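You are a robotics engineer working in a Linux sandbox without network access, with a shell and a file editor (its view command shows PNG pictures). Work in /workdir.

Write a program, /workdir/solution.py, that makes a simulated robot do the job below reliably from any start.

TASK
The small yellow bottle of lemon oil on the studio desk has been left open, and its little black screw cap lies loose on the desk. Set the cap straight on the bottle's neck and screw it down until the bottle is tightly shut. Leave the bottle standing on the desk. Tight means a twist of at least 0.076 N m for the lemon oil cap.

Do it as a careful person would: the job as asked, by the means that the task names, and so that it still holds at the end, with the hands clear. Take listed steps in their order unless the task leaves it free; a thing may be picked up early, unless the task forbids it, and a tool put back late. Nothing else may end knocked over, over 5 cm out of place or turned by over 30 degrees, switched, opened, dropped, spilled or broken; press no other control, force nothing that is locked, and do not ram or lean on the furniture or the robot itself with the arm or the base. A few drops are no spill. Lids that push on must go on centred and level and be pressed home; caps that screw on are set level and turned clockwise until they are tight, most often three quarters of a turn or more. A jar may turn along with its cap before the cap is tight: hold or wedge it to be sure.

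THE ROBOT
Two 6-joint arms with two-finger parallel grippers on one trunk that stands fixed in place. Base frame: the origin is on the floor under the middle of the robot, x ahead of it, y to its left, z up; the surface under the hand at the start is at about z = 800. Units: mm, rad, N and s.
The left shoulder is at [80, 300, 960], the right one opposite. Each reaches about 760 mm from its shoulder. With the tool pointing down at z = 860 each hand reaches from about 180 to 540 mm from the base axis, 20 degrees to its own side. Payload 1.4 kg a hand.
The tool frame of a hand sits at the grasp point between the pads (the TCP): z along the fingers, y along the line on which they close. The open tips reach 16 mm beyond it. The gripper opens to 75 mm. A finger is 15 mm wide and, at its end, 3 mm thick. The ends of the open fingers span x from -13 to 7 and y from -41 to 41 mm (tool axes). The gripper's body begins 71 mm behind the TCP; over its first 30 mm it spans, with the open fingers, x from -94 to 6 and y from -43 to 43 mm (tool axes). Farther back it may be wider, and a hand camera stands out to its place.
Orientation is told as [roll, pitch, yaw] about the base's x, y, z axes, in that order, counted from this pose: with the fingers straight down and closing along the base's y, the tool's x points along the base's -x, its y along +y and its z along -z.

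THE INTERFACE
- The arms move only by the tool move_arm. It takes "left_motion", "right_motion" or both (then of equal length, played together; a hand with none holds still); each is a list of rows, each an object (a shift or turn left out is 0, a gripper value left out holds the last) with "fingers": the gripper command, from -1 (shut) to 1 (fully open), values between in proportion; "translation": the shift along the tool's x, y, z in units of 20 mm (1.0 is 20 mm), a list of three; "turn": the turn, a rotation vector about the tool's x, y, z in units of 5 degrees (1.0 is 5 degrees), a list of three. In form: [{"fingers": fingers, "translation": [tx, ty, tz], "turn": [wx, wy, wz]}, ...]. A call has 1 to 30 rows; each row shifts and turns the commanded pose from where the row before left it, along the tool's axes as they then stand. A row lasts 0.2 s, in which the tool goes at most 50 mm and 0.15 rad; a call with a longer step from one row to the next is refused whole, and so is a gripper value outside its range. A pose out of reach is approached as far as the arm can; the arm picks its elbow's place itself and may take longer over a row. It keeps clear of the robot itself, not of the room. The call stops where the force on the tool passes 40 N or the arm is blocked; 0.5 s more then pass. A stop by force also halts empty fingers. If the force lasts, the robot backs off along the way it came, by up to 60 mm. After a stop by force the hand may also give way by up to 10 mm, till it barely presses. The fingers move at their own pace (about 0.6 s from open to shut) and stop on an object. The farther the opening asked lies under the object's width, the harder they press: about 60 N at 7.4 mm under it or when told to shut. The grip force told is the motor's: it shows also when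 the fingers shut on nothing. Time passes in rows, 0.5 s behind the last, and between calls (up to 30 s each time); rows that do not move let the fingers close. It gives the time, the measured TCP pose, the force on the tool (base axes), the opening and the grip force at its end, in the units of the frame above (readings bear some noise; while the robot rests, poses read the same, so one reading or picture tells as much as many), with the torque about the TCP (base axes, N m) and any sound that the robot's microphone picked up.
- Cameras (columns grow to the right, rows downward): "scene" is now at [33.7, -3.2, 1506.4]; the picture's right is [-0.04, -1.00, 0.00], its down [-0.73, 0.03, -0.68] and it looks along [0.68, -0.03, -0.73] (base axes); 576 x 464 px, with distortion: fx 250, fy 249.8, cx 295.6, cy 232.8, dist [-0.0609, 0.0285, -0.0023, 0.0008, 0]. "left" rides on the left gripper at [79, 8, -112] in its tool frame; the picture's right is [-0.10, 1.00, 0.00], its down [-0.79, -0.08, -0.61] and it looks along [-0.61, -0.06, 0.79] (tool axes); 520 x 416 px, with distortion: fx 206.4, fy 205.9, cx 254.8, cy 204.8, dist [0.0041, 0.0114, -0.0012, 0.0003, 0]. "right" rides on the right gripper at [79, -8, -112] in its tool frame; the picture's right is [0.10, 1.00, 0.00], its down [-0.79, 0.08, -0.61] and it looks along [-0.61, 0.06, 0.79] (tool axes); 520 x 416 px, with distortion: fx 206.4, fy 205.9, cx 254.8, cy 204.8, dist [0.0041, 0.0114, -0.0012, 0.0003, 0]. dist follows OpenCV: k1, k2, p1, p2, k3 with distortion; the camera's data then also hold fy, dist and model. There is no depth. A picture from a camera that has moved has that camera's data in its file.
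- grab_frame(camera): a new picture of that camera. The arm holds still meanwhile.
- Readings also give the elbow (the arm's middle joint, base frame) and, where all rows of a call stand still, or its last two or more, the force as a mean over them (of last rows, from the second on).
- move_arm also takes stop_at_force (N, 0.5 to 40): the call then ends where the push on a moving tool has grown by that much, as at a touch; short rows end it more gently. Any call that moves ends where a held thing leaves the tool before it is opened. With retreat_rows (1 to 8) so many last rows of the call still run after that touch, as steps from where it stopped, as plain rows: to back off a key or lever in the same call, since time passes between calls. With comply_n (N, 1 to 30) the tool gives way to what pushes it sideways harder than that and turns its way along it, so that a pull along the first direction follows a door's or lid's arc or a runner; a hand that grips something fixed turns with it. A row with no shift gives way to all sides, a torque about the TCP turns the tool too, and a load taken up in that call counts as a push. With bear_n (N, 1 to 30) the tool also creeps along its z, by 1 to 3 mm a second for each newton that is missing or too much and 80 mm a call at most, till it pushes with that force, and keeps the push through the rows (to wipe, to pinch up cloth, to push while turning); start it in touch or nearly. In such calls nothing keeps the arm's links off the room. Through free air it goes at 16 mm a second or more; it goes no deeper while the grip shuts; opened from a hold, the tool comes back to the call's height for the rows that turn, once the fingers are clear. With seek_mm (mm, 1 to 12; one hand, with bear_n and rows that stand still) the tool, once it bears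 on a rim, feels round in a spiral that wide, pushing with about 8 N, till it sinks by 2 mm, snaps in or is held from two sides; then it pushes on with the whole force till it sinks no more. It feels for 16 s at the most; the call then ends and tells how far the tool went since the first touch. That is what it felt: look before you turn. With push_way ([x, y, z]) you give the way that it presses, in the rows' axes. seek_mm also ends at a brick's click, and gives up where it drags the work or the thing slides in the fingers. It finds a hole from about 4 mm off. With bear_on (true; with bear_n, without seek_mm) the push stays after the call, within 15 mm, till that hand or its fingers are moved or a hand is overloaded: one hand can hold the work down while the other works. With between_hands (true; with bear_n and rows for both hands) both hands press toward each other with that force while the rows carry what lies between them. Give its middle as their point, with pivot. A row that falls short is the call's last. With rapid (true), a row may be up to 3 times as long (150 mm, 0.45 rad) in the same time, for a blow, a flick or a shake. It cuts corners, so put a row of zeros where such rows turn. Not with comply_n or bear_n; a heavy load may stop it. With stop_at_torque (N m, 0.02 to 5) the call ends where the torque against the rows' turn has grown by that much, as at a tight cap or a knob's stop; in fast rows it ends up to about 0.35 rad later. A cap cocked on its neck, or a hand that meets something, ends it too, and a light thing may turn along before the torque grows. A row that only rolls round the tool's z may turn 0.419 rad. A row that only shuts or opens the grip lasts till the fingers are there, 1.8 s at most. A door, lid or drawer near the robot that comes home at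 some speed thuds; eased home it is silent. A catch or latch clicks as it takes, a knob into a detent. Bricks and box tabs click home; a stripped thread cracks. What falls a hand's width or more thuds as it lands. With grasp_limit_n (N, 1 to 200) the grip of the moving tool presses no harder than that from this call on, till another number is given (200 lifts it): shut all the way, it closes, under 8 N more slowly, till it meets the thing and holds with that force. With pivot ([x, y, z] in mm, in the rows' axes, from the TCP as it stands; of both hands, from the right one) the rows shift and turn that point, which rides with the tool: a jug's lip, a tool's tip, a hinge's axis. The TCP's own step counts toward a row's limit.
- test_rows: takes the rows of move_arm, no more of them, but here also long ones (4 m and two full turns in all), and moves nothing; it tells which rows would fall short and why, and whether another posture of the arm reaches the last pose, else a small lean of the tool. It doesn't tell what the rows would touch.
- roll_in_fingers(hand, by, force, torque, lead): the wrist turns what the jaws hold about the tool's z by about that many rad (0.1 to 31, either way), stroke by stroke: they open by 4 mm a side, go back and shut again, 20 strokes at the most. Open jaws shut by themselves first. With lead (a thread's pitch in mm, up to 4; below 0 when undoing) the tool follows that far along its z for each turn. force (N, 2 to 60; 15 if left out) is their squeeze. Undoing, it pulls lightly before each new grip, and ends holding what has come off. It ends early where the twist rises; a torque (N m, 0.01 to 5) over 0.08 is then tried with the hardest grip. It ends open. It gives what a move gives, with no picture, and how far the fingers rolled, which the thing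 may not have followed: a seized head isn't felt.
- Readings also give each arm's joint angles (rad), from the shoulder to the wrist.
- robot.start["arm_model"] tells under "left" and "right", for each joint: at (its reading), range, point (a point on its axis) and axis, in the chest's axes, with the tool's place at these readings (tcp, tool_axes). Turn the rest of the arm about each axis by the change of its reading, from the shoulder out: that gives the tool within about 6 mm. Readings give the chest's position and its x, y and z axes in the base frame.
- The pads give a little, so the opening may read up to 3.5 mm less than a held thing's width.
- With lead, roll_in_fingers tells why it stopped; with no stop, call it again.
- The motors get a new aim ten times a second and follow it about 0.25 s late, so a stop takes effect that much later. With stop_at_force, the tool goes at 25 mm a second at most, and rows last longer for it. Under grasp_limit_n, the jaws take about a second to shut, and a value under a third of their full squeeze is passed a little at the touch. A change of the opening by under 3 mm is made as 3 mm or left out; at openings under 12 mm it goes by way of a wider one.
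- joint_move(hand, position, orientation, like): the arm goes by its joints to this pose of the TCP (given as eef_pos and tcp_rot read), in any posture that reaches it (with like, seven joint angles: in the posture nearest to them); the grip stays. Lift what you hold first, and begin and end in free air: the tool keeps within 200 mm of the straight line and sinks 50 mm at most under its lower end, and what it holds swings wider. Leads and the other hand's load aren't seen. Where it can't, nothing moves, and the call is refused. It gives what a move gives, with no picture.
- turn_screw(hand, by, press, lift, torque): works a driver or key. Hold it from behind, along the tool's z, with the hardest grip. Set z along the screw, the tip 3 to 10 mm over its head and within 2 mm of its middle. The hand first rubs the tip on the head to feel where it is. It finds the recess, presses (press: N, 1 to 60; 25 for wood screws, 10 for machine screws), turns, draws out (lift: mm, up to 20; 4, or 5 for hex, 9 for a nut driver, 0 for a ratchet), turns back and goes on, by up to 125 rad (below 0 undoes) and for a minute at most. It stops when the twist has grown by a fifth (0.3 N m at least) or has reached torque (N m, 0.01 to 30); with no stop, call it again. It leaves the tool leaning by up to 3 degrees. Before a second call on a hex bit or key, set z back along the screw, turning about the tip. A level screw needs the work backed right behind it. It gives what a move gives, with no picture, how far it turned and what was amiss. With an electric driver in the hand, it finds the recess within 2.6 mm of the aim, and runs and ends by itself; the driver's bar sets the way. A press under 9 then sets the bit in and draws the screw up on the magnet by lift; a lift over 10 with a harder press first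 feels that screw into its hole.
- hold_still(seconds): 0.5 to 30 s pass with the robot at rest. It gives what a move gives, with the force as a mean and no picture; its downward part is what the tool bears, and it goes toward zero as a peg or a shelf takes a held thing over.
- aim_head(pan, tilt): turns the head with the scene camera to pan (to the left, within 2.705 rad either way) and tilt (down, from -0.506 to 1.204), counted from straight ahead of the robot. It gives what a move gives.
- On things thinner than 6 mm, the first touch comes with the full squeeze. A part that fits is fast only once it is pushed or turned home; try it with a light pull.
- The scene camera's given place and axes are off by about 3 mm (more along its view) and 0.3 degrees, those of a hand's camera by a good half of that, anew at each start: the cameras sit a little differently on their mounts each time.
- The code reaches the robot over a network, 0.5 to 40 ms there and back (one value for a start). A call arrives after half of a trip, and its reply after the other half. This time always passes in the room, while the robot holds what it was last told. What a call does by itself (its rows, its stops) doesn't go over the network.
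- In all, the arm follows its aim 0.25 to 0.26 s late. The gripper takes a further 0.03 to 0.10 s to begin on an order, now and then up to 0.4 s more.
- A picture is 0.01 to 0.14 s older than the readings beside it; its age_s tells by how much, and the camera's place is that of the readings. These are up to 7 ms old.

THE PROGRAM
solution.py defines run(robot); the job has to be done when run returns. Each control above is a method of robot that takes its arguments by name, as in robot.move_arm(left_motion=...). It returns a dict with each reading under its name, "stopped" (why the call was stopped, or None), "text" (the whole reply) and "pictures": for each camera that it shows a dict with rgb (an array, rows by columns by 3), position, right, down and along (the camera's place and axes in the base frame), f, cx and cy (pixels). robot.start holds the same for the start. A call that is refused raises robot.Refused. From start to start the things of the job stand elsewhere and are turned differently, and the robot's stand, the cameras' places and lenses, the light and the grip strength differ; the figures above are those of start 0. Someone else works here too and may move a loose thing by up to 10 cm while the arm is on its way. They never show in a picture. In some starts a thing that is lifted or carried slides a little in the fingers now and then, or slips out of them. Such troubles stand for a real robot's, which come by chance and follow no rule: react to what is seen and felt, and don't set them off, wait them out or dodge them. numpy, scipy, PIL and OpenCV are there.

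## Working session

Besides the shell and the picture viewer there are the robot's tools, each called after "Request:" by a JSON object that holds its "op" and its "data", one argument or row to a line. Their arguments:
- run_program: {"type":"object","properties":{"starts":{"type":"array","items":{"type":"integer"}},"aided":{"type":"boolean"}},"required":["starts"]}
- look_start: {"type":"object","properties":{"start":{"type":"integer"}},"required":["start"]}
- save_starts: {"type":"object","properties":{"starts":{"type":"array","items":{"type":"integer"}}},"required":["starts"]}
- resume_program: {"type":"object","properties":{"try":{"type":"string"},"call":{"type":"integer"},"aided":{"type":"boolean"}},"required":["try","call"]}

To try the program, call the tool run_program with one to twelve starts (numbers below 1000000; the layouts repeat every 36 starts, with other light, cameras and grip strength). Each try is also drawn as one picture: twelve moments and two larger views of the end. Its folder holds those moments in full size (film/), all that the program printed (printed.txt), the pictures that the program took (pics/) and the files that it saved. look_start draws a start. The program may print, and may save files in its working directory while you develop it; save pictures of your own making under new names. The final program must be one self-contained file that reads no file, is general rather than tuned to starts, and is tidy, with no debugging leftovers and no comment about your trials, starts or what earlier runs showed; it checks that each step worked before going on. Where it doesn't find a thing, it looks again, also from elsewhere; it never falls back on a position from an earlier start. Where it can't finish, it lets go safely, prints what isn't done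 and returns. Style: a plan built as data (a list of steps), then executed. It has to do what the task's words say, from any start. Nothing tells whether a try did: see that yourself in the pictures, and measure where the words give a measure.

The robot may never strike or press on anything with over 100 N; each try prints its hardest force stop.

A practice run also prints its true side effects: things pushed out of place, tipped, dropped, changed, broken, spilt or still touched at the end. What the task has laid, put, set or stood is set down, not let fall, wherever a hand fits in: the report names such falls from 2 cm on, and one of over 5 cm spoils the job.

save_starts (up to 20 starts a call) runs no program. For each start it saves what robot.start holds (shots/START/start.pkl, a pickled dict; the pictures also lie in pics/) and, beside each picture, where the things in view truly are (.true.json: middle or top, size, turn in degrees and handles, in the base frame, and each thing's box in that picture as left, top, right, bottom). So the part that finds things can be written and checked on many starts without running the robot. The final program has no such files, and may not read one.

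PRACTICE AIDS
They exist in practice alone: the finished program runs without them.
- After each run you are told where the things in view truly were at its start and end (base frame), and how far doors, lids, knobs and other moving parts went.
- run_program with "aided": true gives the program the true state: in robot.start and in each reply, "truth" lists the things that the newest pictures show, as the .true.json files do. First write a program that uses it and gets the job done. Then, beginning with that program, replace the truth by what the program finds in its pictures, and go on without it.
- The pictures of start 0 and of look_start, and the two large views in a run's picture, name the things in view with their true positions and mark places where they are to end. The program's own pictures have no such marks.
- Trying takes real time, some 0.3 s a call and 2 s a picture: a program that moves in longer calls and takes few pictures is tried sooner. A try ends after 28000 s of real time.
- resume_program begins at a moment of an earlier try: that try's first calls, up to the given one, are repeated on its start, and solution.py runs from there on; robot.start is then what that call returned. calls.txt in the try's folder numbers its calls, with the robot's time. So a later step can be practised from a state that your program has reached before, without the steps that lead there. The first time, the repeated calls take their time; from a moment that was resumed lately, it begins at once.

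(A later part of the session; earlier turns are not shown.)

Request:
{"op": "run_program", "data": {
  "starts": [22,28,29,31,32,33,34,35,58,60,41,47],
  "aided": true
}}

```text
start 22: the program ran to its end; ended at 501 s after 570 calls; force stops 0; side effects: none; picture: runs/033_start22/film.png
truly, at the start (base frame, mm): lemon oil bottle middle [497.0, -28.0, 852.0], turned 12.0 degrees; headphones middle [421.0, 295.0, 842.0], turned -70.0 degrees; headphone lead middle [395.0, 473.0, 808.0]; chorus pedal footswitch middle [596.0, -167.0, 847.0], slid to -0.0 (shut 0.0, open 4.0); gate pedal middle [600.0, -245.0, 820.0], turned -95.0 degrees; microphone boom middle [415.0, -405.0, 1027.0], turned to -0.0 degrees (shut -5.0, open 45.0); left control key middle [267.0, 186.0, 678.0], slid to -0.0 (shut 0.0, open 2.0); gate pedal depth knob middle [633.0, -263.0, 848.0], turned to 108.0 degrees (shut 0.0, open 270.0); gate pedal level knob middle [635.0, -233.0, 848.0], turned to 108.0 degrees (shut 0.0, open 270.0); chorus pedal middle [630.0, -165.0, 820.0], turned -86.0 degrees; left alt key middle [267.0, 157.0, 678.0], slid to -0.0 (shut 0.0, open 2.0); preamp power switch middle [632.0, -340.0, 911.0], turned to 38.0 degrees (shut 0.0, open 38.0); pick box lid middle [620.0, -85.0, 849.0], turned -78.0 degrees; pick box middle [620.0, -85.0, 823.0], turned -78.0 degrees; lemon oil cap middle [430.0, 40.0, 811.0], turned -90.0 degrees; chorus pedal depth knob middle [665.0, -178.0, 848.0], turned to 108.0 degrees (shut 0.0, open 270.0)
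truly, at the end (base frame, mm): lemon oil bottle middle [367.0, -1.0, 852.0], turned -80.0 degrees; lemon oil cap middle [367.0, -1.0, 897.0], turned -39.0 degrees; headphones middle [421.0, 295.0, 842.0], turned -70.0 degrees; right control key middle [267.0, -46.0, 678.0], slid to -0.0 (shut 0.0, open 2.0); right alt key middle [267.0, -16.0, 678.0], slid to -0.0 (shut 0.0, open 2.0); computer keyboard middle [309.0, 20.0, 667.0], turned -90.0 degrees; space bar middle [267.0, 60.0, 678.0], slid to -0.0 (shut 0.0, open 2.0); headphone lead middle [395.0, 473.0, 808.0]; pick box lid middle [620.0, -85.0, 849.0], turned -78.0 degrees; chorus pedal footswitch middle [596.0, -167.0, 847.0], slid to -0.0 (shut 0.0, open 4.0); left control key middle [267.0, 186.0, 678.0], slid to -0.0 (shut 0.0, open 2.0); pick box middle [620.0, -85.0, 823.0], turned -78.0 degrees; left alt key middle [267.0, 157.0, 678.0], slid to -0.0 (shut 0.0, open 2.0); keyboard tray middle [500.0, -62.0, 649.0], slid to 0.0 (shut 0.0, open 260.0); chorus pedal middle [630.0, -165.0, 820.0], turned -86.0 degrees; gate pedal middle [600.0, -245.0, 820.0], turned -95.0 degrees
truly, parts that move: chorus pedal footswitch slides from 0 (shut) to 4 (open) mm: -0 at the start, -0 to -0 on the way, -0 at the end; microphone boom turns from -5 (shut) to 45 (open) degrees: -0 at the start, -0 to -0 on the way, -0 at the end; left control key slides from 0 (shut) to 2 (open) mm: -0 at the start, -0 to -0 on the way, -0 at the end; gate pedal depth knob turns from 0 (shut) to 270 (open) degrees: 108 at the start, 108 to 108 on the way, 108 at the end; gate pedal level knob turns from 0 (shut) to 270 (open) degrees: 108 at the start, 108 to 108 on the way, 108 at the end; left alt key slides from 0 (shut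) to 2 (open) mm: -0 at the start, -0 to -0 on the way, -0 at the end; preamp power switch turns from 0 (shut) to 38 (open) degrees: 38 at the start, 38 to 38 on the way, 38 at the end; chorus pedal depth knob turns from 0 (shut) to 270 (open) degrees: 108 at the start, 108 to 108 on the way, 108 at the end
Could not move the bottle out of the way: the bottle is not where it was.
Could not stand the bottle back in its place: the bottle is not where it was.
Could not stand the bottle back in its place: the bottle is not where it was.
Could not stand the bottle back in its place: the bottle is not where it was.
Could not stand the bottle back in its place: the bottle is not where it was.
Could not stand the bottle back in its place: the bottle is not where it was.
Could not stand the bottle back in its place: the bottle is not where it was.
Could not stand the bottle back in its place: the bottle is not where it was.
Could not stand the bottle back in its place: the bottle is not where it was.
Not done: the bottle is not back in its place.

start 28: the program ran to its end; ended at 428 s after 499 calls; force stops 0; side effects: none; picture: runs/033_start28/film.png
truly, at the start (base frame, mm): lemon oil bottle middle [517.0, -76.0, 852.0], turned -110.0 degrees; headphones middle [421.0, 295.0, 842.0], turned -70.0 degrees; headphone lead middle [395.0, 473.0, 808.0]; gate pedal middle [600.0, -245.0, 820.0], turned -95.0 degrees; microphone boom middle [415.0, -405.0, 1027.0], turned to -0.0 degrees (shut -5.0, open 45.0); left control key middle [267.0, 186.0, 678.0], slid to -0.0 (shut 0.0, open 2.0); gate pedal level knob middle [635.0, -233.0, 848.0], turned to 108.0 degrees (shut 0.0, open 270.0); gate pedal depth knob middle [633.0, -263.0, 848.0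], turned to 108.0 degrees (shut 0.0, open 270.0); left alt key middle [267.0, 157.0, 678.0], slid to -0.0 (shut 0.0, open 2.0); chorus pedal middle [630.0, -165.0, 820.0], turned -86.0 degrees; preamp power switch middle [632.0, -340.0, 911.0], turned to 38.0 degrees (shut 0.0, open 38.0); pick box lid middle [620.0, -85.0, 849.0], turned -78.0 degrees; lemon oil cap middle [430.0, 40.0, 811.0], turned -90.0 degrees; pick box middle [620.0, -85.0, 823.0], turned -78.0 degrees; chorus pedal depth knob middle [665.0, -178.0, 848.0], turned to 108.0 degrees (shut 0.0, open 270.0); chorus pedal level knob middle [663.0, -148.0, 848.0], turned to 108.0 degrees (shut 0.0, open 270.0)
truly, at the end (base frame, mm): lemon oil bottle middle [528.0, -82.0, 852.0], turned 154.0 degrees; headphones middle [421.0, 295.0, 842.0], turned -70.0 degrees; microphone boom middle [415.0, -405.0, 1027.0], turned to -0.0 degrees (shut -5.0, open 45.0); headphone lead middle [395.0, 473.0, 808.0]; left control key middle [267.0, 186.0, 678.0], slid to -0.0 (shut 0.0, open 2.0); left alt key middle [267.0, 157.0, 678.0], slid to -0.0 (shut 0.0, open 2.0); lemon oil cap middle [528.0, -82.0, 897.0], turned -50.0 degrees; right control key middle [267.0, -46.0, 678.0], slid to -0.0 (shut 0.0, open 2.0); chorus pedal footswitch middle [596.0, -167.0, 847.0], slid to -0.0 (shut 0.0, open 4.0); space bar middle [267.0, 60.0, 678.0], slid to -0.0 (shut 0.0, open 2.0); gate pedal middle [600.0, -245.0, 820.0], turned -95.0 degrees; monitor controller mono switch middle [632.0, 305.0, 868.0], turned to -0.0 degrees (shut 0.0, open 38.0); right alt key middle [267.0, -16.0, 678.0], slid to -0.0 (shut 0.0, open 2.0); monitor controller mute switch middle [632.0, 350.0, 868.0], turned to -0.0 degrees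 (shut 0.0, open 38.0); computer keyboard middle [309.0, 20.0, 667.0], turned -90.0 degrees; chorus pedal middle [630.0, -165.0, 820.0], turned -86.0 degrees
truly, parts that move: microphone boom turns from -5 (shut) to 45 (open) degrees: -0 at the start, -0 to -0 on the way, -0 at the end; left control key slides from 0 (shut) to 2 (open) mm: -0 at the start, -0 to -0 on the way, -0 at the end; gate pedal level knob turns from 0 (shut) to 270 (open) degrees: 108 at the start, 108 to 108 on the way, 108 at the end; gate pedal depth knob turns from 0 (shut) to 270 (open) degrees: 108 at the start, 108 to 108 on the way, 108 at the end; left alt key slides from 0 (shut) to 2 (open) mm: -0 at the start, -0 to -0 on the way, -0 at the end; preamp power switch turns from 0 (shut) to 38 (open) degrees: 38 at the start, 38 to 38 on the way, 38 at the end; chorus pedal depth knob turns from 0 (shut) to 270 (open) degrees: 108 at the start, 108 to 108 on the way, 108 at the end; chorus pedal level knob turns from 0 (shut) to 270 (open) degrees: 108 at the start, 108 to 108 on the way, 108 at the end
The bottle is tightly shut and stands on the desk.

start 29: the program ran to its end; ended at 444 s after 540 calls; force stops 0; side effects: none; picture: runs/033_start29/film.png
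truly, at the start (base frame, mm): lemon oil bottle middle [558.0, -14.0, 852.0], turned -141.0 degrees; headphones middle [471.0, 295.0, 842.0], turned -70.0 degrees; headphone lead middle [445.0, 473.0, 808.0]; microphone boom middle [465.0, -405.0, 1027.0], turned to -0.0 degrees (shut -5.0, open 45.0); left control key middle [317.0, 186.0, 678.0], slid to -0.0 (shut 0.0, open 2.0); left alt key middle [317.0, 157.0, 678.0], slid to -0.0 (shut 0.0, open 2.0); right arrow key middle [317.0, -141.0, 678.0], slid to -0.0 (shut 0.0, open 2.0); function key middle [317.0, 132.0, 678.0], slid to -0.0 (shut 0.0, open 2.0); down arrow key middle [317.0, -122.0, 678.0], slid to -0.0 (shut 0.0, open 2.0); left arrow key middle [317.0, -102.0, 678.0], slid to -0.0 (shut 0.0, open 2.0); gate pedal footswitch middle [616.0, -242.0, 847.0], slid to -0.0 (shut 0.0, open 4.0); space bar middle [317.0, 60.0, 678.0], slid to -0.0 (shut 0.0, open 2.0); lemon oil cap middle [480.0, 40.0, 811.0], turned -90.0 degrees; right control key middle [317.0, -46.0, 678.0], slid to -0.0 (shut 0.0, open 2.0); right alt key middle [317.0, -16.0, 678.0], slid to -0.0 (shut 0.0, open 2.0); gate pedal middle [650.0, -245.0, 820.0], turned -95.0 degrees
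truly, at the end (base frame, mm): lemon oil bottle middle [562.0, -16.0, 852.0], turned 111.0 degrees; headphones middle [471.0, 295.0, 842.0], turned -70.0 degrees; microphone boom middle [465.0, -405.0, 1027.0], turned to -0.0 degrees (shut -5.0, open 45.0); left control key middle [317.0, 186.0, 678.0], slid to -0.0 (shut 0.0, open 2.0); right arrow key middle [317.0, -141.0, 678.0], slid to -0.0 (shut 0.0, open 2.0); headphone lead middle [445.0, 473.0, 808.0]; left alt key middle [317.0, 157.0, 678.0], slid to -0.0 (shut 0.0, open 2.0); down arrow key middle [317.0, -122.0, 678.0], slid to -0.0 (shut 0.0, open 2.0); function key middle [317.0, 132.0, 678.0], slid to -0.0 (shut 0.0, open 2.0); left arrow key middle [317.0, -102.0, 678.0], slid to -0.0 (shut 0.0, open 2.0); right control key middle [317.0, -46.0, 678.0], slid to -0.0 (shut 0.0, open 2.0); space bar middle [317.0, 60.0, 678.0], slid to -0.0 (shut 0.0, open 2.0); gate pedal footswitch middle [616.0, -242.0, 847.0], slid to -0.0 (shut 0.0, open 4.0); right alt key middle [317.0, -16.0, 678.0], slid to -0.0 (shut 0.0, open 2.0); lemon oil cap middle [562.0, -16.0, 897.0], turned -54.0 degrees; computer keyboard middle [359.0, 20.0, 667.0], turned -90.0 degrees
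truly, parts that move: microphone boom turns from -5 (shut) to 45 (open) degrees: -0 at the start, -0 to -0 on the way, -0 at the end; left control key slides from 0 (shut) to 2 (open) mm: -0 at the start, -0 to -0 on the way, -0 at the end; left alt key slides from 0 (shut) to 2 (open) mm: -0 at the start, -0 to -0 on the way, -0 at the end; right arrow key slides from 0 (shut) to 2 (open) mm: -0 at the start, -0 to -0 on the way, -0 at the end; function key slides from 0 (shut) to 2 (open) mm: -0 at the start, -0 to -0 on the way, -0 at the end; down arrow key slides from 0 (shut) to 2 (open) mm: -0 at the start, -0 to -0 on the way, -0 at the end; left arrow key slides from 0 (shut) to 2 (open) mm: -0 at the start, -0 to -0 on the way, -0 at the end; gate pedal footswitch slides from 0 (shut) to 4 (open) mm: -0 at the start, -0 to -0 on the way, -0 at the end
The bottle is tightly shut and stands on the desk.

start 31: the program ran to its end; ended at 628 s after 681 calls; force stops 0; side effects: lemon oil tipped; lemon oil was pushed out of place; picture: runs/033_start31/film.png
truly, at the start (base frame, mm): lemon oil bottle middle [439.0, -66.0, 852.0], turned 125.0 degrees; headphones middle [521.0, 245.0, 842.0], turned -70.0 degrees; headphone lead middle [495.0, 423.0, 808.0]; microphone boom middle [515.0, -455.0, 1027.0], turned to -0.0 degrees (shut -5.0, open 45.0); down arrow key middle [367.0, -172.0, 678.0], slid to -0.0 (shut 0.0, open 2.0); left control key middle [367.0, 136.0, 678.0], slid to -0.0 (shut 0.0, open 2.0); left alt key middle [367.0, 107.0, 678.0], slid to -0.0 (shut 0.0, open 2.0); right control key middle [367.0, -96.0, 678.0], slid to -0.0 (shut 0.0, open 2.0); function key middle [367.0, 82.0, 678.0], slid to -0.0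 (shut 0.0, open 2.0); gate pedal middle [700.0, -295.0, 820.0], turned -95.0 degrees; right alt key middle [367.0, -66.0, 678.0], slid to -0.0 (shut 0.0, open 2.0); lemon oil cap middle [530.0, -10.0, 811.0], turned -90.0 degrees; monitor controller source dial middle [735.0, 370.0, 867.0], turned to 0.0 degrees (shut 0.0, open 150.0); chorus pedal middle [730.0, -215.0, 820.0], turned -86.0 degrees; computer keyboard middle [409.0, -30.0, 667.0], turned -90.0 degrees; space bar middle [367.0, 10.0, 678.0], slid to -0.0 (shut 0.0, open 2.0)
truly, at the end (base frame, mm): chorus pedal footswitch middle [696.0, -217.0, 847.0], slid to -0.0 (shut 0.0, open 4.0); gate pedal footswitch middle [666.0, -292.0, 847.0], slid to -0.0 (shut 0.0, open 4.0); pick box lid middle [720.0, -135.0, 849.0], turned -78.0 degrees; chorus pedal middle [730.0, -215.0, 820.0], turned -86.0 degrees; gate pedal level knob middle [735.0, -283.0, 848.0], turned to 108.0 degrees (shut 0.0, open 270.0); chorus pedal level knob middle [763.0, -198.0, 848.0], turned to 108.0 degrees (shut 0.0, open 270.0); chorus pedal depth knob middle [765.0, -228.0, 848.0], turned to 108.0 degrees (shut 0.0, open 270.0); gate pedal middle [700.0, -295.0, 820.0], turned -95.0 degrees; pick box middle [720.0, -135.0, 823.0], turned -78.0 degrees; gate pedal depth knob middle [733.0, -313.0, 848.0], turned to 108.0 degrees (shut 0.0, open 270.0); preamp power switch middle [732.0, -390.0, 911.0], turned to 38.0 degrees (shut 0.0, open 38.0); compressor power switch middle [732.0, -390.0, 835.0], turned to -0.0 degrees (shut 0.0, open 38.0); headphones middle [521.0, 245.0, 842.0], turned -70.0 degrees; headphones middle [829.0, 0.0, 842.0], turned -90.0 degrees; compressor threshold knob middle [736.0, -450.0, 838.0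], turned to 0.0 degrees (shut 0.0, open 270.0); capo jaw middle [805.0, -445.0, 967.0], turned to -0.0 degrees (shut 0.0, open 28.0)
truly, parts that move: microphone boom turns from -5 (shut) to 45 (open) degrees: -0 at the start, -0 to -0 on the way, -0 at the end; down arrow key slides from 0 (shut) to 2 (open) mm: -0 at the start, -0 to -0 on the way, -0 at the end; left control key slides from 0 (shut) to 2 (open) mm: -0 at the start, -0 to -0 on the way, -0 at the end; left alt key slides from 0 (shut) to 2 (open) mm: -0 at the start, -0 to -0 on the way, -0 at the end; right control key slides from 0 (shut) to 2 (open) mm: -0 at the start, -0 to -0 on the way, -0 at the end; function key slides from 0 (shut) to 2 (open) mm: -0 at the start, -0 to -0 on the way, -0 at the end; right alt key slides from 0 (shut) to 2 (open) mm: -0 at the start, -0 to -0 on the way, -0 at the end; monitor controller source dial turns from 0 (shut) to 150 (open) degrees: 0 at the start, 0 to 0 on the way, 0 at the end
Could not run the cap down the thread: the capped bottle is not where it was.
Could not stand the cap within upright reach: the cap is not where it was.
Could not stand the cap within upright reach: the cap is not where it was.
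Could not stand the cap within upright reach: the cap is not where it was.
Could not stand the bottle within upright reach: the bottle is not where it was.
Could not stand the cap within upright reach: the cap is not where it was.
Could not stand the cap within upright reach: the cap is not where it was.
Could not stand the cap within upright reach: the cap is not where it was.
Could not stand the bottle back in its place: the bottle is not where it was.
Not done: the cap is not screwed tight.

start 32: the program ran to its end; ended at 454 s after 547 calls; force stops 0; side effects: none; picture: runs/033_start32/film.png
truly, at the start (base frame, mm): lemon oil bottle middle [505.0, -158.0, 852.0], turned -15.0 degrees; headphones middle [471.0, 295.0, 842.0], turned -70.0 degrees; headphone lead middle [445.0, 473.0, 808.0]; left control key middle [317.0, 186.0, 678.0], slid to -0.0 (shut 0.0, open 2.0); microphone boom middle [465.0, -405.0, 1027.0], turned to -0.0 degrees (shut -5.0, open 45.0); left alt key middle [317.0, 157.0, 678.0], slid to -0.0 (shut 0.0, open 2.0); right arrow key middle [317.0, -141.0, 678.0], slid to -0.0 (shut 0.0, open 2.0); function key middle [317.0, 132.0, 678.0], slid to -0.0 (shut 0.0, open 2.0); down arrow key middle [317.0, -122.0, 678.0], slid to -0.0 (shut 0.0, open 2.0); left arrow key middle [317.0, -102.0, 678.0], slid to -0.0 (shut 0.0, open 2.0); space bar middle [317.0, 60.0, 678.0], slid to -0.0 (shut 0.0, open 2.0); gate pedal footswitch middle [616.0, -242.0, 847.0], slid to -0.0 (shut 0.0, open 4.0); lemon oil cap middle [480.0, 40.0, 811.0], turned -90.0 degrees; right control key middle [317.0, -46.0, 678.0], slid to -0.0 (shut 0.0, open 2.0); right alt key middle [317.0, -16.0, 678.0], slid to -0.0 (shut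 0.0, open 2.0); gate pedal middle [650.0, -245.0, 820.0], turned -95.0 degrees
truly, at the end (base frame, mm): lemon oil bottle middle [508.0, -161.0, 852.0], turned -121.0 degrees; headphones middle [471.0, 295.0, 842.0], turned -70.0 degrees; lemon oil cap middle [508.0, -161.0, 897.0], turned -60.0 degrees; microphone boom middle [465.0, -405.0, 1027.0], turned to -0.0 degrees (shut -5.0, open 45.0); left control key middle [317.0, 186.0, 678.0], slid to -0.0 (shut 0.0, open 2.0); right arrow key middle [317.0, -141.0, 678.0], slid to -0.0 (shut 0.0, open 2.0); left alt key middle [317.0, 157.0, 678.0], slid to -0.0 (shut 0.0, open 2.0); down arrow key middle [317.0, -122.0, 678.0], slid to -0.0 (shut 0.0, open 2.0); headphone lead middle [445.0, 473.0, 808.0]; left arrow key middle [317.0, -102.0, 678.0], slid to -0.0 (shut 0.0, open 2.0); function key middle [317.0, 132.0, 678.0], slid to -0.0 (shut 0.0, open 2.0); right control key middle [317.0, -46.0, 678.0], slid to -0.0 (shut 0.0, open 2.0); space bar middle [317.0, 60.0, 678.0], slid to -0.0 (shut 0.0, open 2.0); gate pedal footswitch middle [616.0, -242.0, 847.0], slid to -0.0 (shut 0.0, open 4.0); right alt key middle [317.0, -16.0, 678.0], slid to -0.0 (shut 0.0, open 2.0); computer keyboard middle [359.0, 20.0, 667.0], turned -90.0 degrees
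truly, parts that move: left control key slides from 0 (shut) to 2 (open) mm: -0 at the start, -0 to -0 on the way, -0 at the end; microphone boom turns from -5 (shut) to 45 (open) degrees: -0 at the start, -0 to -0 on the way, -0 at the end; left alt key slides from 0 (shut) to 2 (open) mm: -0 at the start, -0 to -0 on the way, -0 at the end; right arrow key slides from 0 (shut) to 2 (open) mm: -0 at the start, -0 to -0 on the way, -0 at the end; function key slides from 0 (shut) to 2 (open) mm: -0 at the start, -0 to -0 on the way, -0 at the end; down arrow key slides from 0 (shut) to 2 (open) mm: -0 at the start, -0 to -0 on the way, -0 at the end; left arrow key slides from 0 (shut) to 2 (open) mm: -0 at the start, -0 to -0 on the way, -0 at the end; space bar slides from 0 (shut) to 2 (open) mm: -0 at the start, -0 to -0 on the way, -0 at the end
The bottle is tightly shut and stands on the desk.

start 33: the program ran to its end; ended at 391 s after 458 calls; force stops 0; side effects: none; picture: runs/033_start33/film.png
truly, at the start (base frame, mm): lemon oil bottle middle [432.0, 7.0, 852.0], turned -16.0 degrees; headphones middle [471.0, 345.0, 842.0], turned -70.0 degrees; left control key middle [317.0, 236.0, 678.0], slid to -0.0 (shut 0.0, open 2.0); microphone boom middle [465.0, -355.0, 1027.0], turned to -0.0 degrees (shut -5.0, open 45.0); left alt key middle [317.0, 207.0, 678.0], slid to -0.0 (shut 0.0, open 2.0); function key middle [317.0, 182.0, 678.0], slid to -0.0 (shut 0.0, open 2.0); headphone lead middle [445.0, 523.0, 808.0]; space bar middle [317.0, 110.0, 678.0], slid to -0.0 (shut 0.0, open 2.0); lemon oil cap middle [480.0, 90.0, 811.0], turned -90.0 degrees; right arrow key middle [317.0, -91.0, 678.0], slid to -0.0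 (shut 0.0, open 2.0); down arrow key middle [317.0, -72.0, 678.0], slid to -0.0 (shut 0.0, open 2.0); computer keyboard middle [359.0, 70.0, 667.0], turned -90.0 degrees; left arrow key middle [317.0, -52.0, 678.0], slid to -0.0 (shut 0.0, open 2.0); gate pedal footswitch middle [616.0, -192.0, 847.0], slid to -0.0 (shut 0.0, open 4.0); right alt key middle [317.0, 34.0, 678.0], slid to -0.0 (shut 0.0, open 2.0); microphone arm middle [345.0, -629.0, 965.0], turned to -20.0 degrees (shut -20.0, open 80.0)
truly, at the end (base frame, mm): lemon oil bottle middle [435.0, 8.0, 852.0], turned -119.0 degrees; headphones middle [471.0, 345.0, 842.0], turned -70.0 degrees; microphone boom middle [465.0, -355.0, 1027.0], turned to -0.0 degrees (shut -5.0, open 45.0); left control key middle [317.0, 236.0, 678.0], slid to -0.0 (shut 0.0, open 2.0); left alt key middle [317.0, 207.0, 678.0], slid to -0.0 (shut 0.0, open 2.0); function key middle [317.0, 182.0, 678.0], slid to -0.0 (shut 0.0, open 2.0); lemon oil cap middle [435.0, 8.0, 897.0], turned -46.0 degrees; right arrow key middle [317.0, -91.0, 678.0], slid to -0.0 (shut 0.0, open 2.0); space bar middle [317.0, 110.0, 678.0], slid to -0.0 (shut 0.0, open 2.0); down arrow key middle [317.0, -72.0, 678.0], slid to -0.0 (shut 0.0, open 2.0); left arrow key middle [317.0, -52.0, 678.0], slid to -0.0 (shut 0.0, open 2.0); headphone lead middle [445.0, 523.0, 808.0]; computer keyboard middle [359.0, 70.0, 667.0], turned -90.0 degrees; right alt key middle [317.0, 34.0, 678.0], slid to -0.0 (shut 0.0, open 2.0); right control key middle [317.0, 4.0, 678.0], slid to -0.0 (shut 0.0, open 2.0); microphone arm middle [345.0, -629.0, 965.0], turned to -20.0 degrees (shut -20.0, open 80.0)
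truly, parts that move: left control key slides from 0 (shut) to 2 (open) mm: -0 at the start, -0 to -0 on the way, -0 at the end; microphone boom turns from -5 (shut) to 45 (open) degrees: -0 at the start, -0 to -0 on the way, -0 at the end; left alt key slides from 0 (shut) to 2 (open) mm: -0 at the start, -0 to -0 on the way, -0 at the end; function key slides from 0 (shut) to 2 (open) mm: -0 at the start, -0 to -0 on the way, -0 at the end; space bar slides from 0 (shut) to 2 (open) mm: -0 at the start, -0 to -0 on the way, -0 at the end; right arrow key slides from 0 (shut) to 2 (open) mm: -0 at the start, -0 to -0 on the way, -0 at the end; down arrow key slides from 0 (shut) to 2 (open) mm: -0 at the start, -0 to -0 on the way, -0 at the end; left arrow key slides from 0 (shut) to 2 (open) mm: -0 at the start, -0 to -0 on the way, -0 at the end
The bottle is tightly shut and stands on the desk.

start 34: the program ran to its end; ended at 404 s after 454 calls; force stops 0; side effects: none; picture: runs/033_start34/film.png
truly, at the start (base frame, mm): lemon oil bottle middle [404.0, -168.0, 852.0], turned -144.0 degrees; headphones middle [471.0, 295.0, 842.0], turned -70.0 degrees; left control key middle [317.0, 186.0, 678.0], slid to -0.0 (shut 0.0, open 2.0); headphone lead middle [445.0, 473.0, 808.0]; microphone boom middle [465.0, -405.0, 1027.0], turned to -0.0 degrees (shut -5.0, open 45.0); left alt key middle [317.0, 157.0, 678.0], slid to -0.0 (shut 0.0, open 2.0); right arrow key middle [317.0, -141.0, 678.0], slid to -0.0 (shut 0.0, open 2.0); function key middle [317.0, 132.0, 678.0], slid to -0.0 (shut 0.0, open 2.0); down arrow key middle [317.0, -122.0, 678.0], slid to -0.0 (shut 0.0, open 2.0); left arrow key middle [317.0, -102.0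, 678.0], slid to -0.0 (shut 0.0, open 2.0); space bar middle [317.0, 60.0, 678.0], slid to -0.0 (shut 0.0, open 2.0); gate pedal footswitch middle [616.0, -242.0, 847.0], slid to -0.0 (shut 0.0, open 4.0); lemon oil cap middle [480.0, 40.0, 811.0], turned -90.0 degrees; right control key middle [317.0, -46.0, 678.0], slid to -0.0 (shut 0.0, open 2.0); right alt key middle [317.0, -16.0, 678.0], slid to -0.0 (shut 0.0, open 2.0); gate pedal middle [650.0, -245.0, 820.0], turned -95.0 degrees
truly, at the end (base frame, mm): lemon oil bottle middle [402.0, -173.0, 852.0], turned 110.0 degrees; lemon oil cap middle [402.0, -173.0, 897.0], turned -63.0 degrees; headphones middle [471.0, 295.0, 842.0], turned -70.0 degrees; microphone boom middle [465.0, -405.0, 1027.0], turned to -0.0 degrees (shut -5.0, open 45.0); right arrow key middle [317.0, -141.0, 678.0], slid to -0.0 (shut 0.0, open 2.0); left control key middle [317.0, 186.0, 678.0], slid to -0.0 (shut 0.0, open 2.0); down arrow key middle [317.0, -122.0, 678.0], slid to -0.0 (shut 0.0, open 2.0); left alt key middle [317.0, 157.0, 678.0], slid to -0.0 (shut 0.0, open 2.0); headphone lead middle [445.0, 473.0, 808.0]; left arrow key middle [317.0, -102.0, 678.0], slid to -0.0 (shut 0.0, open 2.0); function key middle [317.0, 132.0, 678.0], slid to -0.0 (shut 0.0, open 2.0); right control key middle [317.0, -46.0, 678.0], slid to -0.0 (shut 0.0, open 2.0); space bar middle [317.0, 60.0, 678.0], slid to -0.0 (shut 0.0, open 2.0); right alt key middle [317.0, -16.0, 678.0], slid to -0.0 (shut 0.0, open 2.0); computer keyboard middle [359.0, 20.0, 667.0], turned -90.0 degrees; gate pedal middle [650.0, -245.0, 820.0], turned -95.0 degrees
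truly, parts that move: left control key slides from 0 (shut) to 2 (open) mm: -0 at the start, -0 to -0 on the way, -0 at the end; microphone boom turns from -5 (shut) to 45 (open) degrees: -0 at the start, -0 to -0 on the way, -0 at the end; left alt key slides from 0 (shut) to 2 (open) mm: -0 at the start, -0 to -0 on the way, -0 at the end; right arrow key slides from 0 (shut) to 2 (open) mm: -0 at the start, -0 to -0 on the way, -0 at the end; function key slides from 0 (shut) to 2 (open) mm: -0 at the start, -0 to -0 on the way, -0 at the end; down arrow key slides from 0 (shut) to 2 (open) mm: -0 at the start, -0 to -0 on the way, -0 at the end; left arrow key slides from 0 (shut) to 2 (open) mm: -0 at the start, -0 to -0 on the way, -0 at the end; space bar slides from 0 (shut) to 2 (open) mm: -0 at the start, -0 to -0 on the way, -0 at the end
The bottle is tightly shut and stands on the desk.

start 35: the program ran to its end; ended at 423 s after 481 calls; force stops 0; side effects: none; picture: runs/033_start35/film.png
truly, at the start (base frame, mm): lemon oil bottle middle [506.0, -184.0, 852.0], turned -73.0 degrees; headphones middle [471.0, 295.0, 842.0], turned -70.0 degrees; headphone lead middle [445.0, 473.0, 808.0]; left control key middle [317.0, 186.0, 678.0], slid to -0.0 (shut 0.0, open 2.0); microphone boom middle [465.0, -405.0, 1027.0], turned to -0.0 degrees (shut -5.0, open 45.0); left alt key middle [317.0, 157.0, 678.0], slid to -0.0 (shut 0.0, open 2.0); right arrow key middle [317.0, -141.0, 678.0], slid to -0.0 (shut 0.0, open 2.0); function key middle [317.0, 132.0, 678.0], slid to -0.0 (shut 0.0, open 2.0); down arrow key middle [317.0, -122.0, 678.0], slid to -0.0 (shut 0.0, open 2.0); left arrow key middle [317.0, -102.0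, 678.0], slid to -0.0 (shut 0.0, open 2.0); space bar middle [317.0, 60.0, 678.0], slid to -0.0 (shut 0.0, open 2.0); gate pedal footswitch middle [616.0, -242.0, 847.0], slid to -0.0 (shut 0.0, open 4.0); lemon oil cap middle [480.0, 40.0, 811.0], turned -90.0 degrees; right control key middle [317.0, -46.0, 678.0], slid to -0.0 (shut 0.0, open 2.0); right alt key middle [317.0, -16.0, 678.0], slid to -0.0 (shut 0.0, open 2.0); gate pedal middle [650.0, -245.0, 820.0], turned -95.0 degrees
truly, at the end (base frame, mm): lemon oil bottle middle [510.0, -178.0, 852.0], turned -179.0 degrees; headphones middle [471.0, 295.0, 842.0], turned -70.0 degrees; lemon oil cap middle [510.0, -178.0, 897.0], turned -70.0 degrees; microphone boom middle [465.0, -405.0, 1027.0], turned to -0.0 degrees (shut -5.0, open 45.0); right arrow key middle [317.0, -141.0, 678.0], slid to -0.0 (shut 0.0, open 2.0); left control key middle [317.0, 186.0, 678.0], slid to -0.0 (shut 0.0, open 2.0); down arrow key middle [317.0, -122.0, 678.0], slid to -0.0 (shut 0.0, open 2.0); left alt key middle [317.0, 157.0, 678.0], slid to -0.0 (shut 0.0, open 2.0); headphone lead middle [445.0, 473.0, 808.0]; left arrow key middle [317.0, -102.0, 678.0], slid to -0.0 (shut 0.0, open 2.0); function key middle [317.0, 132.0, 678.0], slid to -0.0 (shut 0.0, open 2.0); right control key middle [317.0, -46.0, 678.0], slid to -0.0 (shut 0.0, open 2.0); space bar middle [317.0, 60.0, 678.0], slid to -0.0 (shut 0.0, open 2.0); gate pedal footswitch middle [616.0, -242.0, 847.0], slid to -0.0 (shut 0.0, open 4.0); right alt key middle [317.0, -16.0, 678.0], slid to -0.0 (shut 0.0, open 2.0); computer keyboard middle [359.0, 20.0, 667.0], turned -90.0 degrees
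truly, parts that move: left control key slides from 0 (shut) to 2 (open) mm: -0 at the start, -0 to -0 on the way, -0 at the end; microphone boom turns from -5 (shut) to 45 (open) degrees: -0 at the start, -0 to -0 on the way, -0 at the end; left alt key slides from 0 (shut) to 2 (open) mm: -0 at the start, -0 to -0 on the way, -0 at the end; right arrow key slides from 0 (shut) to 2 (open) mm: -0 at the start, -0 to -0 on the way, -0 at the end; function key slides from 0 (shut) to 2 (open) mm: -0 at the start, -0 to -0 on the way, -0 at the end; down arrow key slides from 0 (shut) to 2 (open) mm: -0 at the start, -0 to -0 on the way, -0 at the end; left arrow key slides from 0 (shut) to 2 (open) mm: -0 at the start, -0 to -0 on the way, -0 at the end; space bar slides from 0 (shut) to 2 (open) mm: -0 at the start, -0 to -0 on the way, -0 at the end
The bottle is tightly shut and stands on the desk.

start 58: the program ran to its end; ended at 245 s after 223 calls; force stops 0; side effects: none; picture: runs/033_start58/film.png
truly, at the start (base frame, mm): lemon oil bottle middle [497.0, -28.0, 852.0], turned 12.0 degrees; headphones middle [421.0, 295.0, 842.0], turned -70.0 degrees; headphone lead middle [395.0, 473.0, 808.0]; chorus pedal footswitch middle [596.0, -167.0, 847.0], slid to -0.0 (shut 0.0, open 4.0); gate pedal middle [600.0, -245.0, 820.0], turned -95.0 degrees; microphone boom middle [415.0, -405.0, 1027.0], turned to -0.0 degrees (shut -5.0, open 45.0); gate pedal level knob middle [635.0, -233.0, 848.0], turned to 108.0 degrees (shut 0.0, open 270.0); gate pedal depth knob middle [633.0, -263.0, 848.0], turned to 108.0 degrees (shut 0.0, open 270.0); left control key middle [267.0, 186.0, 678.0], slid to -0.0 (shut 0.0, open 2.0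); chorus pedal middle [630.0, -165.0, 820.0], turned -86.0 degrees; left alt key middle [267.0, 157.0, 678.0], slid to -0.0 (shut 0.0, open 2.0); right arrow key middle [267.0, -141.0, 678.0], slid to -0.0 (shut 0.0, open 2.0); preamp power switch middle [632.0, -340.0, 911.0], turned to 38.0 degrees (shut 0.0, open 38.0); down arrow key middle [267.0, -122.0, 678.0], slid to -0.0 (shut 0.0, open 2.0); pick box lid middle [620.0, -85.0, 849.0], turned -78.0 degrees; function key middle [267.0, 132.0, 678.0], slid to -0.0 (shut 0.0, open 2.0)
truly, at the end (base frame, mm): lemon oil bottle middle [354.0, -24.0, 852.0], turned 27.0 degrees; headphones middle [421.0, 295.0, 842.0], turned -70.0 degrees; lemon oil cap middle [399.0, 70.0, 811.0], turned -90.0 degrees; right control key middle [267.0, -46.0, 678.0], slid to -0.0 (shut 0.0, open 2.0); left arrow key middle [267.0, -102.0, 678.0], slid to -0.0 (shut 0.0, open 2.0); down arrow key middle [267.0, -122.0, 678.0], slid to -0.0 (shut 0.0, open 2.0); right alt key middle [267.0, -16.0, 678.0], slid to -0.0 (shut 0.0, open 2.0); right arrow key middle [267.0, -141.0, 678.0], slid to -0.0 (shut 0.0, open 2.0); computer keyboard middle [309.0, 20.0, 667.0], turned -90.0 degrees; headphone lead middle [395.0, 473.0, 808.0]; space bar middle [267.0, 60.0, 678.0], slid to -0.0 (shut 0.0, open 2.0); chorus pedal footswitch middle [596.0, -167.0, 847.0], slid to -0.0 (shut 0.0, open 4.0); left control key middle [267.0, 186.0, 678.0], slid to -0.0 (shut 0.0, open 2.0); pick box lid middle [620.0, -85.0, 849.0], turned -78.0 degrees; gate pedal footswitch middle [566.0, -242.0, 847.0], slid to -0.0 (shut 0.0, open 4.0); left alt key middle [267.0, 157.0, 678.0], slid to -0.0 (shut 0.0, open 2.0)
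truly, parts that move: chorus pedal footswitch slides from 0 (shut) to 4 (open) mm: -0 at the start, -0 to -0 on the way, -0 at the end; microphone boom turns from -5 (shut) to 45 (open) degrees: -0 at the start, -0 to -0 on the way, -0 at the end; gate pedal level knob turns from 0 (shut) to 270 (open) degrees: 108 at the start, 108 to 108 on the way, 108 at the end; gate pedal depth knob turns from 0 (shut) to 270 (open) degrees: 108 at the start, 108 to 108 on the way, 108 at the end; left control key slides from 0 (shut) to 2 (open) mm: -0 at the start, -0 to -0 on the way, -0 at the end; left alt key slides from 0 (shut) to 2 (open) mm: -0 at the start, -0 to -0 on the way, -0 at the end; right arrow key slides from 0 (shut) to 2 (open) mm: -0 at the start, -0 to -0 on the way, -0 at the end; preamp power switch turns from 0 (shut) to 38 (open) degrees: 38 at the start, 38 to 38 on the way, 38 at the end
Could not move the bottle out of the way: the bottle is not where it was.
Could not stand the bottle within upright reach: the bottle is not where it was.
Could not stand the bottle within upright reach: the bottle is not where it was.
Could not stand the bottle within upright reach: the bottle is not where it was.
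Could not stand the bottle within upright reach: the bottle is not where it was.
Could not stand the bottle within upright reach: the bottle is not where it was.
Could not stand the bottle within upright reach: the bottle is not where it was.
Could not stand the bottle within upright reach: the bottle is not where it was.
Could not stand the bottle back in its place: the bottle is not where it was.
Not done: the cap is not screwed tight.

start 60: the program ran to its end; ended at 420 s after 500 calls; force stops 0; side effects: none; picture: runs/033_start60/film.png
truly, at the start (base frame, mm): lemon oil bottle middle [562.0, 17.0, 852.0], turned 98.0 degrees; headphones middle [471.0, 345.0, 842.0], turned -70.0 degrees; left control key middle [317.0, 236.0, 678.0], slid to -0.0 (shut 0.0, open 2.0); microphone boom middle [465.0, -355.0, 1027.0], turned to -0.0 degrees (shut -5.0, open 45.0); left alt key middle [317.0, 207.0, 678.0], slid to -0.0 (shut 0.0, open 2.0); function key middle [317.0, 182.0, 678.0], slid to -0.0 (shut 0.0, open 2.0); headphone lead middle [445.0, 523.0, 808.0]; space bar middle [317.0, 110.0, 678.0], slid to -0.0 (shut 0.0, open 2.0); lemon oil cap middle [480.0, 90.0, 811.0], turned -90.0 degrees; right arrow key middle [317.0, -91.0, 678.0], slid to -0.0 (shut 0.0, open 2.0); down arrow key middle [317.0, -72.0, 678.0], slid to -0.0 (shut 0.0, open 2.0); computer keyboard middle [359.0, 70.0, 667.0], turned -90.0 degrees; left arrow key middle [317.0, -52.0, 678.0], slid to -0.0 (shut 0.0, open 2.0); gate pedal footswitch middle [616.0, -192.0, 847.0], slid to -0.0 (shut 0.0, open 4.0); right alt key middle [317.0, 34.0, 678.0], slid to -0.0 (shut 0.0, open 2.0); right control key middle [317.0, 4.0, 678.0], slid to -0.0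 (shut 0.0, open 2.0)
truly, at the end (base frame, mm): lemon oil bottle middle [570.0, 9.0, 852.0], turned -8.0 degrees; headphones middle [471.0, 345.0, 842.0], turned -70.0 degrees; microphone boom middle [465.0, -355.0, 1027.0], turned to -0.0 degrees (shut -5.0, open 45.0); left control key middle [317.0, 236.0, 678.0], slid to -0.0 (shut 0.0, open 2.0); left alt key middle [317.0, 207.0, 678.0], slid to -0.0 (shut 0.0, open 2.0); function key middle [317.0, 182.0, 678.0], slid to -0.0 (shut 0.0, open 2.0); right arrow key middle [317.0, -91.0, 678.0], slid to -0.0 (shut 0.0, open 2.0); space bar middle [317.0, 110.0, 678.0], slid to -0.0 (shut 0.0, open 2.0); down arrow key middle [317.0, -72.0, 678.0], slid to -0.0 (shut 0.0, open 2.0); left arrow key middle [317.0, -52.0, 678.0], slid to -0.0 (shut 0.0, open 2.0); headphone lead middle [445.0, 523.0, 808.0]; computer keyboard middle [359.0, 70.0, 667.0], turned -90.0 degrees; right alt key middle [317.0, 34.0, 678.0], slid to -0.0 (shut 0.0, open 2.0); gate pedal footswitch middle [616.0, -192.0, 847.0], slid to -0.0 (shut 0.0, open 4.0); right control key middle [317.0, 4.0, 678.0], slid to -0.0 (shut 0.0, open 2.0); lemon oil cap middle [570.0, 9.0, 897.0], turned -57.0 degrees
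truly, parts that move: left control key slides from 0 (shut) to 2 (open) mm: -0 at the start, -0 to -0 on the way, -0 at the end; microphone boom turns from -5 (shut) to 45 (open) degrees: -0 at the start, -0 to -0 on the way, -0 at the end; left alt key slides from 0 (shut) to 2 (open) mm: -0 at the start, -0 to -0 on the way, -0 at the end; function key slides from 0 (shut) to 2 (open) mm: -0 at the start, -0 to -0 on the way, -0 at the end; space bar slides from 0 (shut) to 2 (open) mm: -0 at the start, -0 to -0 on the way, -0 at the end; right arrow key slides from 0 (shut) to 2 (open) mm: -0 at the start, -0 to -0 on the way, -0 at the end; down arrow key slides from 0 (shut) to 2 (open) mm: -0 at the start, -0 to -0 on the way, -0 at the end; left arrow key slides from 0 (shut) to 2 (open) mm: -0 at the start, -0 to -0 on the way, -0 at the end
The bottle is tightly shut and stands on the desk.

start 41: the program ran to its end; ended at 403 s after 483 calls; force stops 0; side effects: none; picture: runs/033_start41/film.png
truly, at the start (base frame, mm): lemon oil bottle middle [401.0, -48.0, 852.0], turned 168.0 degrees; headphones middle [471.0, 295.0, 842.0], turned -70.0 degrees; headphone lead middle [445.0, 473.0, 808.0]; left control key middle [317.0, 186.0, 678.0], slid to -0.0 (shut 0.0, open 2.0); microphone boom middle [465.0, -405.0, 1027.0], turned to -0.0 degrees (shut -5.0, open 45.0); left alt key middle [317.0, 157.0, 678.0], slid to -0.0 (shut 0.0, open 2.0); right arrow key middle [317.0, -141.0, 678.0], slid to -0.0 (shut 0.0, open 2.0); function key middle [317.0, 132.0, 678.0], slid to -0.0 (shut 0.0, open 2.0); down arrow key middle [317.0, -122.0, 678.0], slid to -0.0 (shut 0.0, open 2.0); left arrow key middle [317.0, -102.0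, 678.0], slid to -0.0 (shut 0.0, open 2.0); space bar middle [317.0, 60.0, 678.0], slid to -0.0 (shut 0.0, open 2.0); lemon oil cap middle [480.0, 40.0, 811.0], turned -90.0 degrees; gate pedal footswitch middle [616.0, -242.0, 847.0], slid to -0.0 (shut 0.0, open 4.0); right control key middle [317.0, -46.0, 678.0], slid to -0.0 (shut 0.0, open 2.0); right alt key middle [317.0, -16.0, 678.0], slid to -0.0 (shut 0.0, open 2.0); gate pedal middle [650.0, -245.0, 820.0], turned -95.0 degrees
truly, at the end (base frame, mm): lemon oil bottle middle [403.0, -42.0, 852.0], turned 62.0 degrees; headphones middle [471.0, 295.0, 842.0], turned -70.0 degrees; lemon oil cap middle [403.0, -42.0, 897.0], turned -48.0 degrees; microphone boom middle [465.0, -405.0, 1027.0], turned to -0.0 degrees (shut -5.0, open 45.0); right arrow key middle [317.0, -141.0, 678.0], slid to -0.0 (shut 0.0, open 2.0); left control key middle [317.0, 186.0, 678.0], slid to -0.0 (shut 0.0, open 2.0); down arrow key middle [317.0, -122.0, 678.0], slid to -0.0 (shut 0.0, open 2.0); left alt key middle [317.0, 157.0, 678.0], slid to -0.0 (shut 0.0, open 2.0); left arrow key middle [317.0, -102.0, 678.0], slid to -0.0 (shut 0.0, open 2.0); headphone lead middle [445.0, 473.0, 808.0]; function key middle [317.0, 132.0, 678.0], slid to -0.0 (shut 0.0, open 2.0); right control key middle [317.0, -46.0, 678.0], slid to -0.0 (shut 0.0, open 2.0); space bar middle [317.0, 60.0, 678.0], slid to -0.0 (shut 0.0, open 2.0); right alt key middle [317.0, -16.0, 678.0], slid to -0.0 (shut 0.0, open 2.0); computer keyboard middle [359.0, 20.0, 667.0], turned -90.0 degrees; gate pedal middle [650.0, -245.0, 820.0], turned -95.0 degrees
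truly, parts that move: left control key slides from 0 (shut) to 2 (open) mm: -0 at the start, -0 to -0 on the way, -0 at the end; microphone boom turns from -5 (shut) to 45 (open) degrees: -0 at the start, -0 to -0 on the way, -0 at the end; left alt key slides from 0 (shut) to 2 (open) mm: -0 at the start, -0 to -0 on the way, -0 at the end; right arrow key slides from 0 (shut) to 2 (open) mm: -0 at the start, -0 to -0 on the way, -0 at the end; function key slides from 0 (shut) to 2 (open) mm: -0 at the start, -0 to -0 on the way, -0 at the end; down arrow key slides from 0 (shut) to 2 (open) mm: -0 at the start, -0 to -0 on the way, -0 at the end; left arrow key slides from 0 (shut) to 2 (open) mm: -0 at the start, -0 to -0 on the way, -0 at the end; space bar slides from 0 (shut) to 2 (open) mm: -0 at the start, -0 to -0 on the way, -0 at the end
The bottle is tightly shut and stands on the desk.

start 47: the program ran to its end; ended at 511 s after 643 calls; force stops 0; side effects: none; picture: runs/033_start47/film.png
truly, at the start (base frame, mm): lemon oil bottle middle [587.0, -44.0, 852.0], turned -96.0 degrees; headphones middle [471.0, 295.0, 842.0], turned -70.0 degrees; headphone lead middle [445.0, 473.0, 808.0]; left control key middle [317.0, 186.0, 678.0], slid to -0.0 (shut 0.0, open 2.0); microphone boom middle [465.0, -405.0, 1027.0], turned to -0.0 degrees (shut -5.0, open 45.0); left alt key middle [317.0, 157.0, 678.0], slid to -0.0 (shut 0.0, open 2.0); right arrow key middle [317.0, -141.0, 678.0], slid to -0.0 (shut 0.0, open 2.0); function key middle [317.0, 132.0, 678.0], slid to -0.0 (shut 0.0, open 2.0); down arrow key middle [317.0, -122.0, 678.0], slid to -0.0 (shut 0.0, open 2.0); left arrow key middle [317.0, -102.0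, 678.0], slid to -0.0 (shut 0.0, open 2.0); space bar middle [317.0, 60.0, 678.0], slid to -0.0 (shut 0.0, open 2.0); lemon oil cap middle [480.0, 40.0, 811.0], turned -90.0 degrees; gate pedal footswitch middle [616.0, -242.0, 847.0], slid to -0.0 (shut 0.0, open 4.0); right control key middle [317.0, -46.0, 678.0], slid to -0.0 (shut 0.0, open 2.0); right alt key middle [317.0, -16.0, 678.0], slid to -0.0 (shut 0.0, open 2.0); gate pedal middle [650.0, -245.0, 820.0], turned -95.0 degrees
truly, at the end (base frame, mm): lemon oil bottle middle [587.0, -35.0, 852.0], turned 161.0 degrees; headphones middle [471.0, 295.0, 842.0], turned -70.0 degrees; microphone boom middle [465.0, -405.0, 1027.0], turned to -0.0 degrees (shut -5.0, open 45.0); right arrow key middle [317.0, -141.0, 678.0], slid to -0.0 (shut 0.0, open 2.0); down arrow key middle [317.0, -122.0, 678.0], slid to -0.0 (shut 0.0, open 2.0); left control key middle [317.0, 186.0, 678.0], slid to -0.0 (shut 0.0, open 2.0); left arrow key middle [317.0, -102.0, 678.0], slid to -0.0 (shut 0.0, open 2.0); left alt key middle [317.0, 157.0, 678.0], slid to -0.0 (shut 0.0, open 2.0); headphone lead middle [445.0, 473.0, 808.0]; function key middle [317.0, 132.0, 678.0], slid to -0.0 (shut 0.0, open 2.0); right control key middle [317.0, -46.0, 678.0], slid to -0.0 (shut 0.0, open 2.0); space bar middle [317.0, 60.0, 678.0], slid to -0.0 (shut 0.0, open 2.0); right alt key middle [317.0, -16.0, 678.0], slid to -0.0 (shut 0.0, open 2.0); gate pedal footswitch middle [616.0, -242.0, 847.0], slid to -0.0 (shut 0.0, open 4.0); lemon oil cap middle [587.0, -35.0, 897.0], turned -57.0 degrees; computer keyboard middle [359.0, 20.0, 667.0], turned -90.0 degrees
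truly, parts that move: left control key slides from 0 (shut) to 2 (open) mm: -0 at the start, -0 to -0 on the way, -0 at the end; microphone boom turns from -5 (shut) to 45 (open) degrees: -0 at the start, -0 to -0 on the way, -0 at the end; left alt key slides from 0 (shut) to 2 (open) mm: -0 at the start, -0 to -0 on the way, -0 at the end; right arrow key slides from 0 (shut) to 2 (open) mm: -0 at the start, -0 to -0 on the way, -0 at the end; function key slides from 0 (shut) to 2 (open) mm: -0 at the start, -0 to -0 on the way, -0 at the end; down arrow key slides from 0 (shut) to 2 (open) mm: -0 at the start, -0 to -0 on the way, -0 at the end; left arrow key slides from 0 (shut) to 2 (open) mm: -0 at the start, -0 to -0 on the way, -0 at the end; space bar slides from 0 (shut) to 2 (open) mm: -0 at the start, -0 to -0 on the way, -0 at the end
The bottle is tightly shut and stands on the desk.
```

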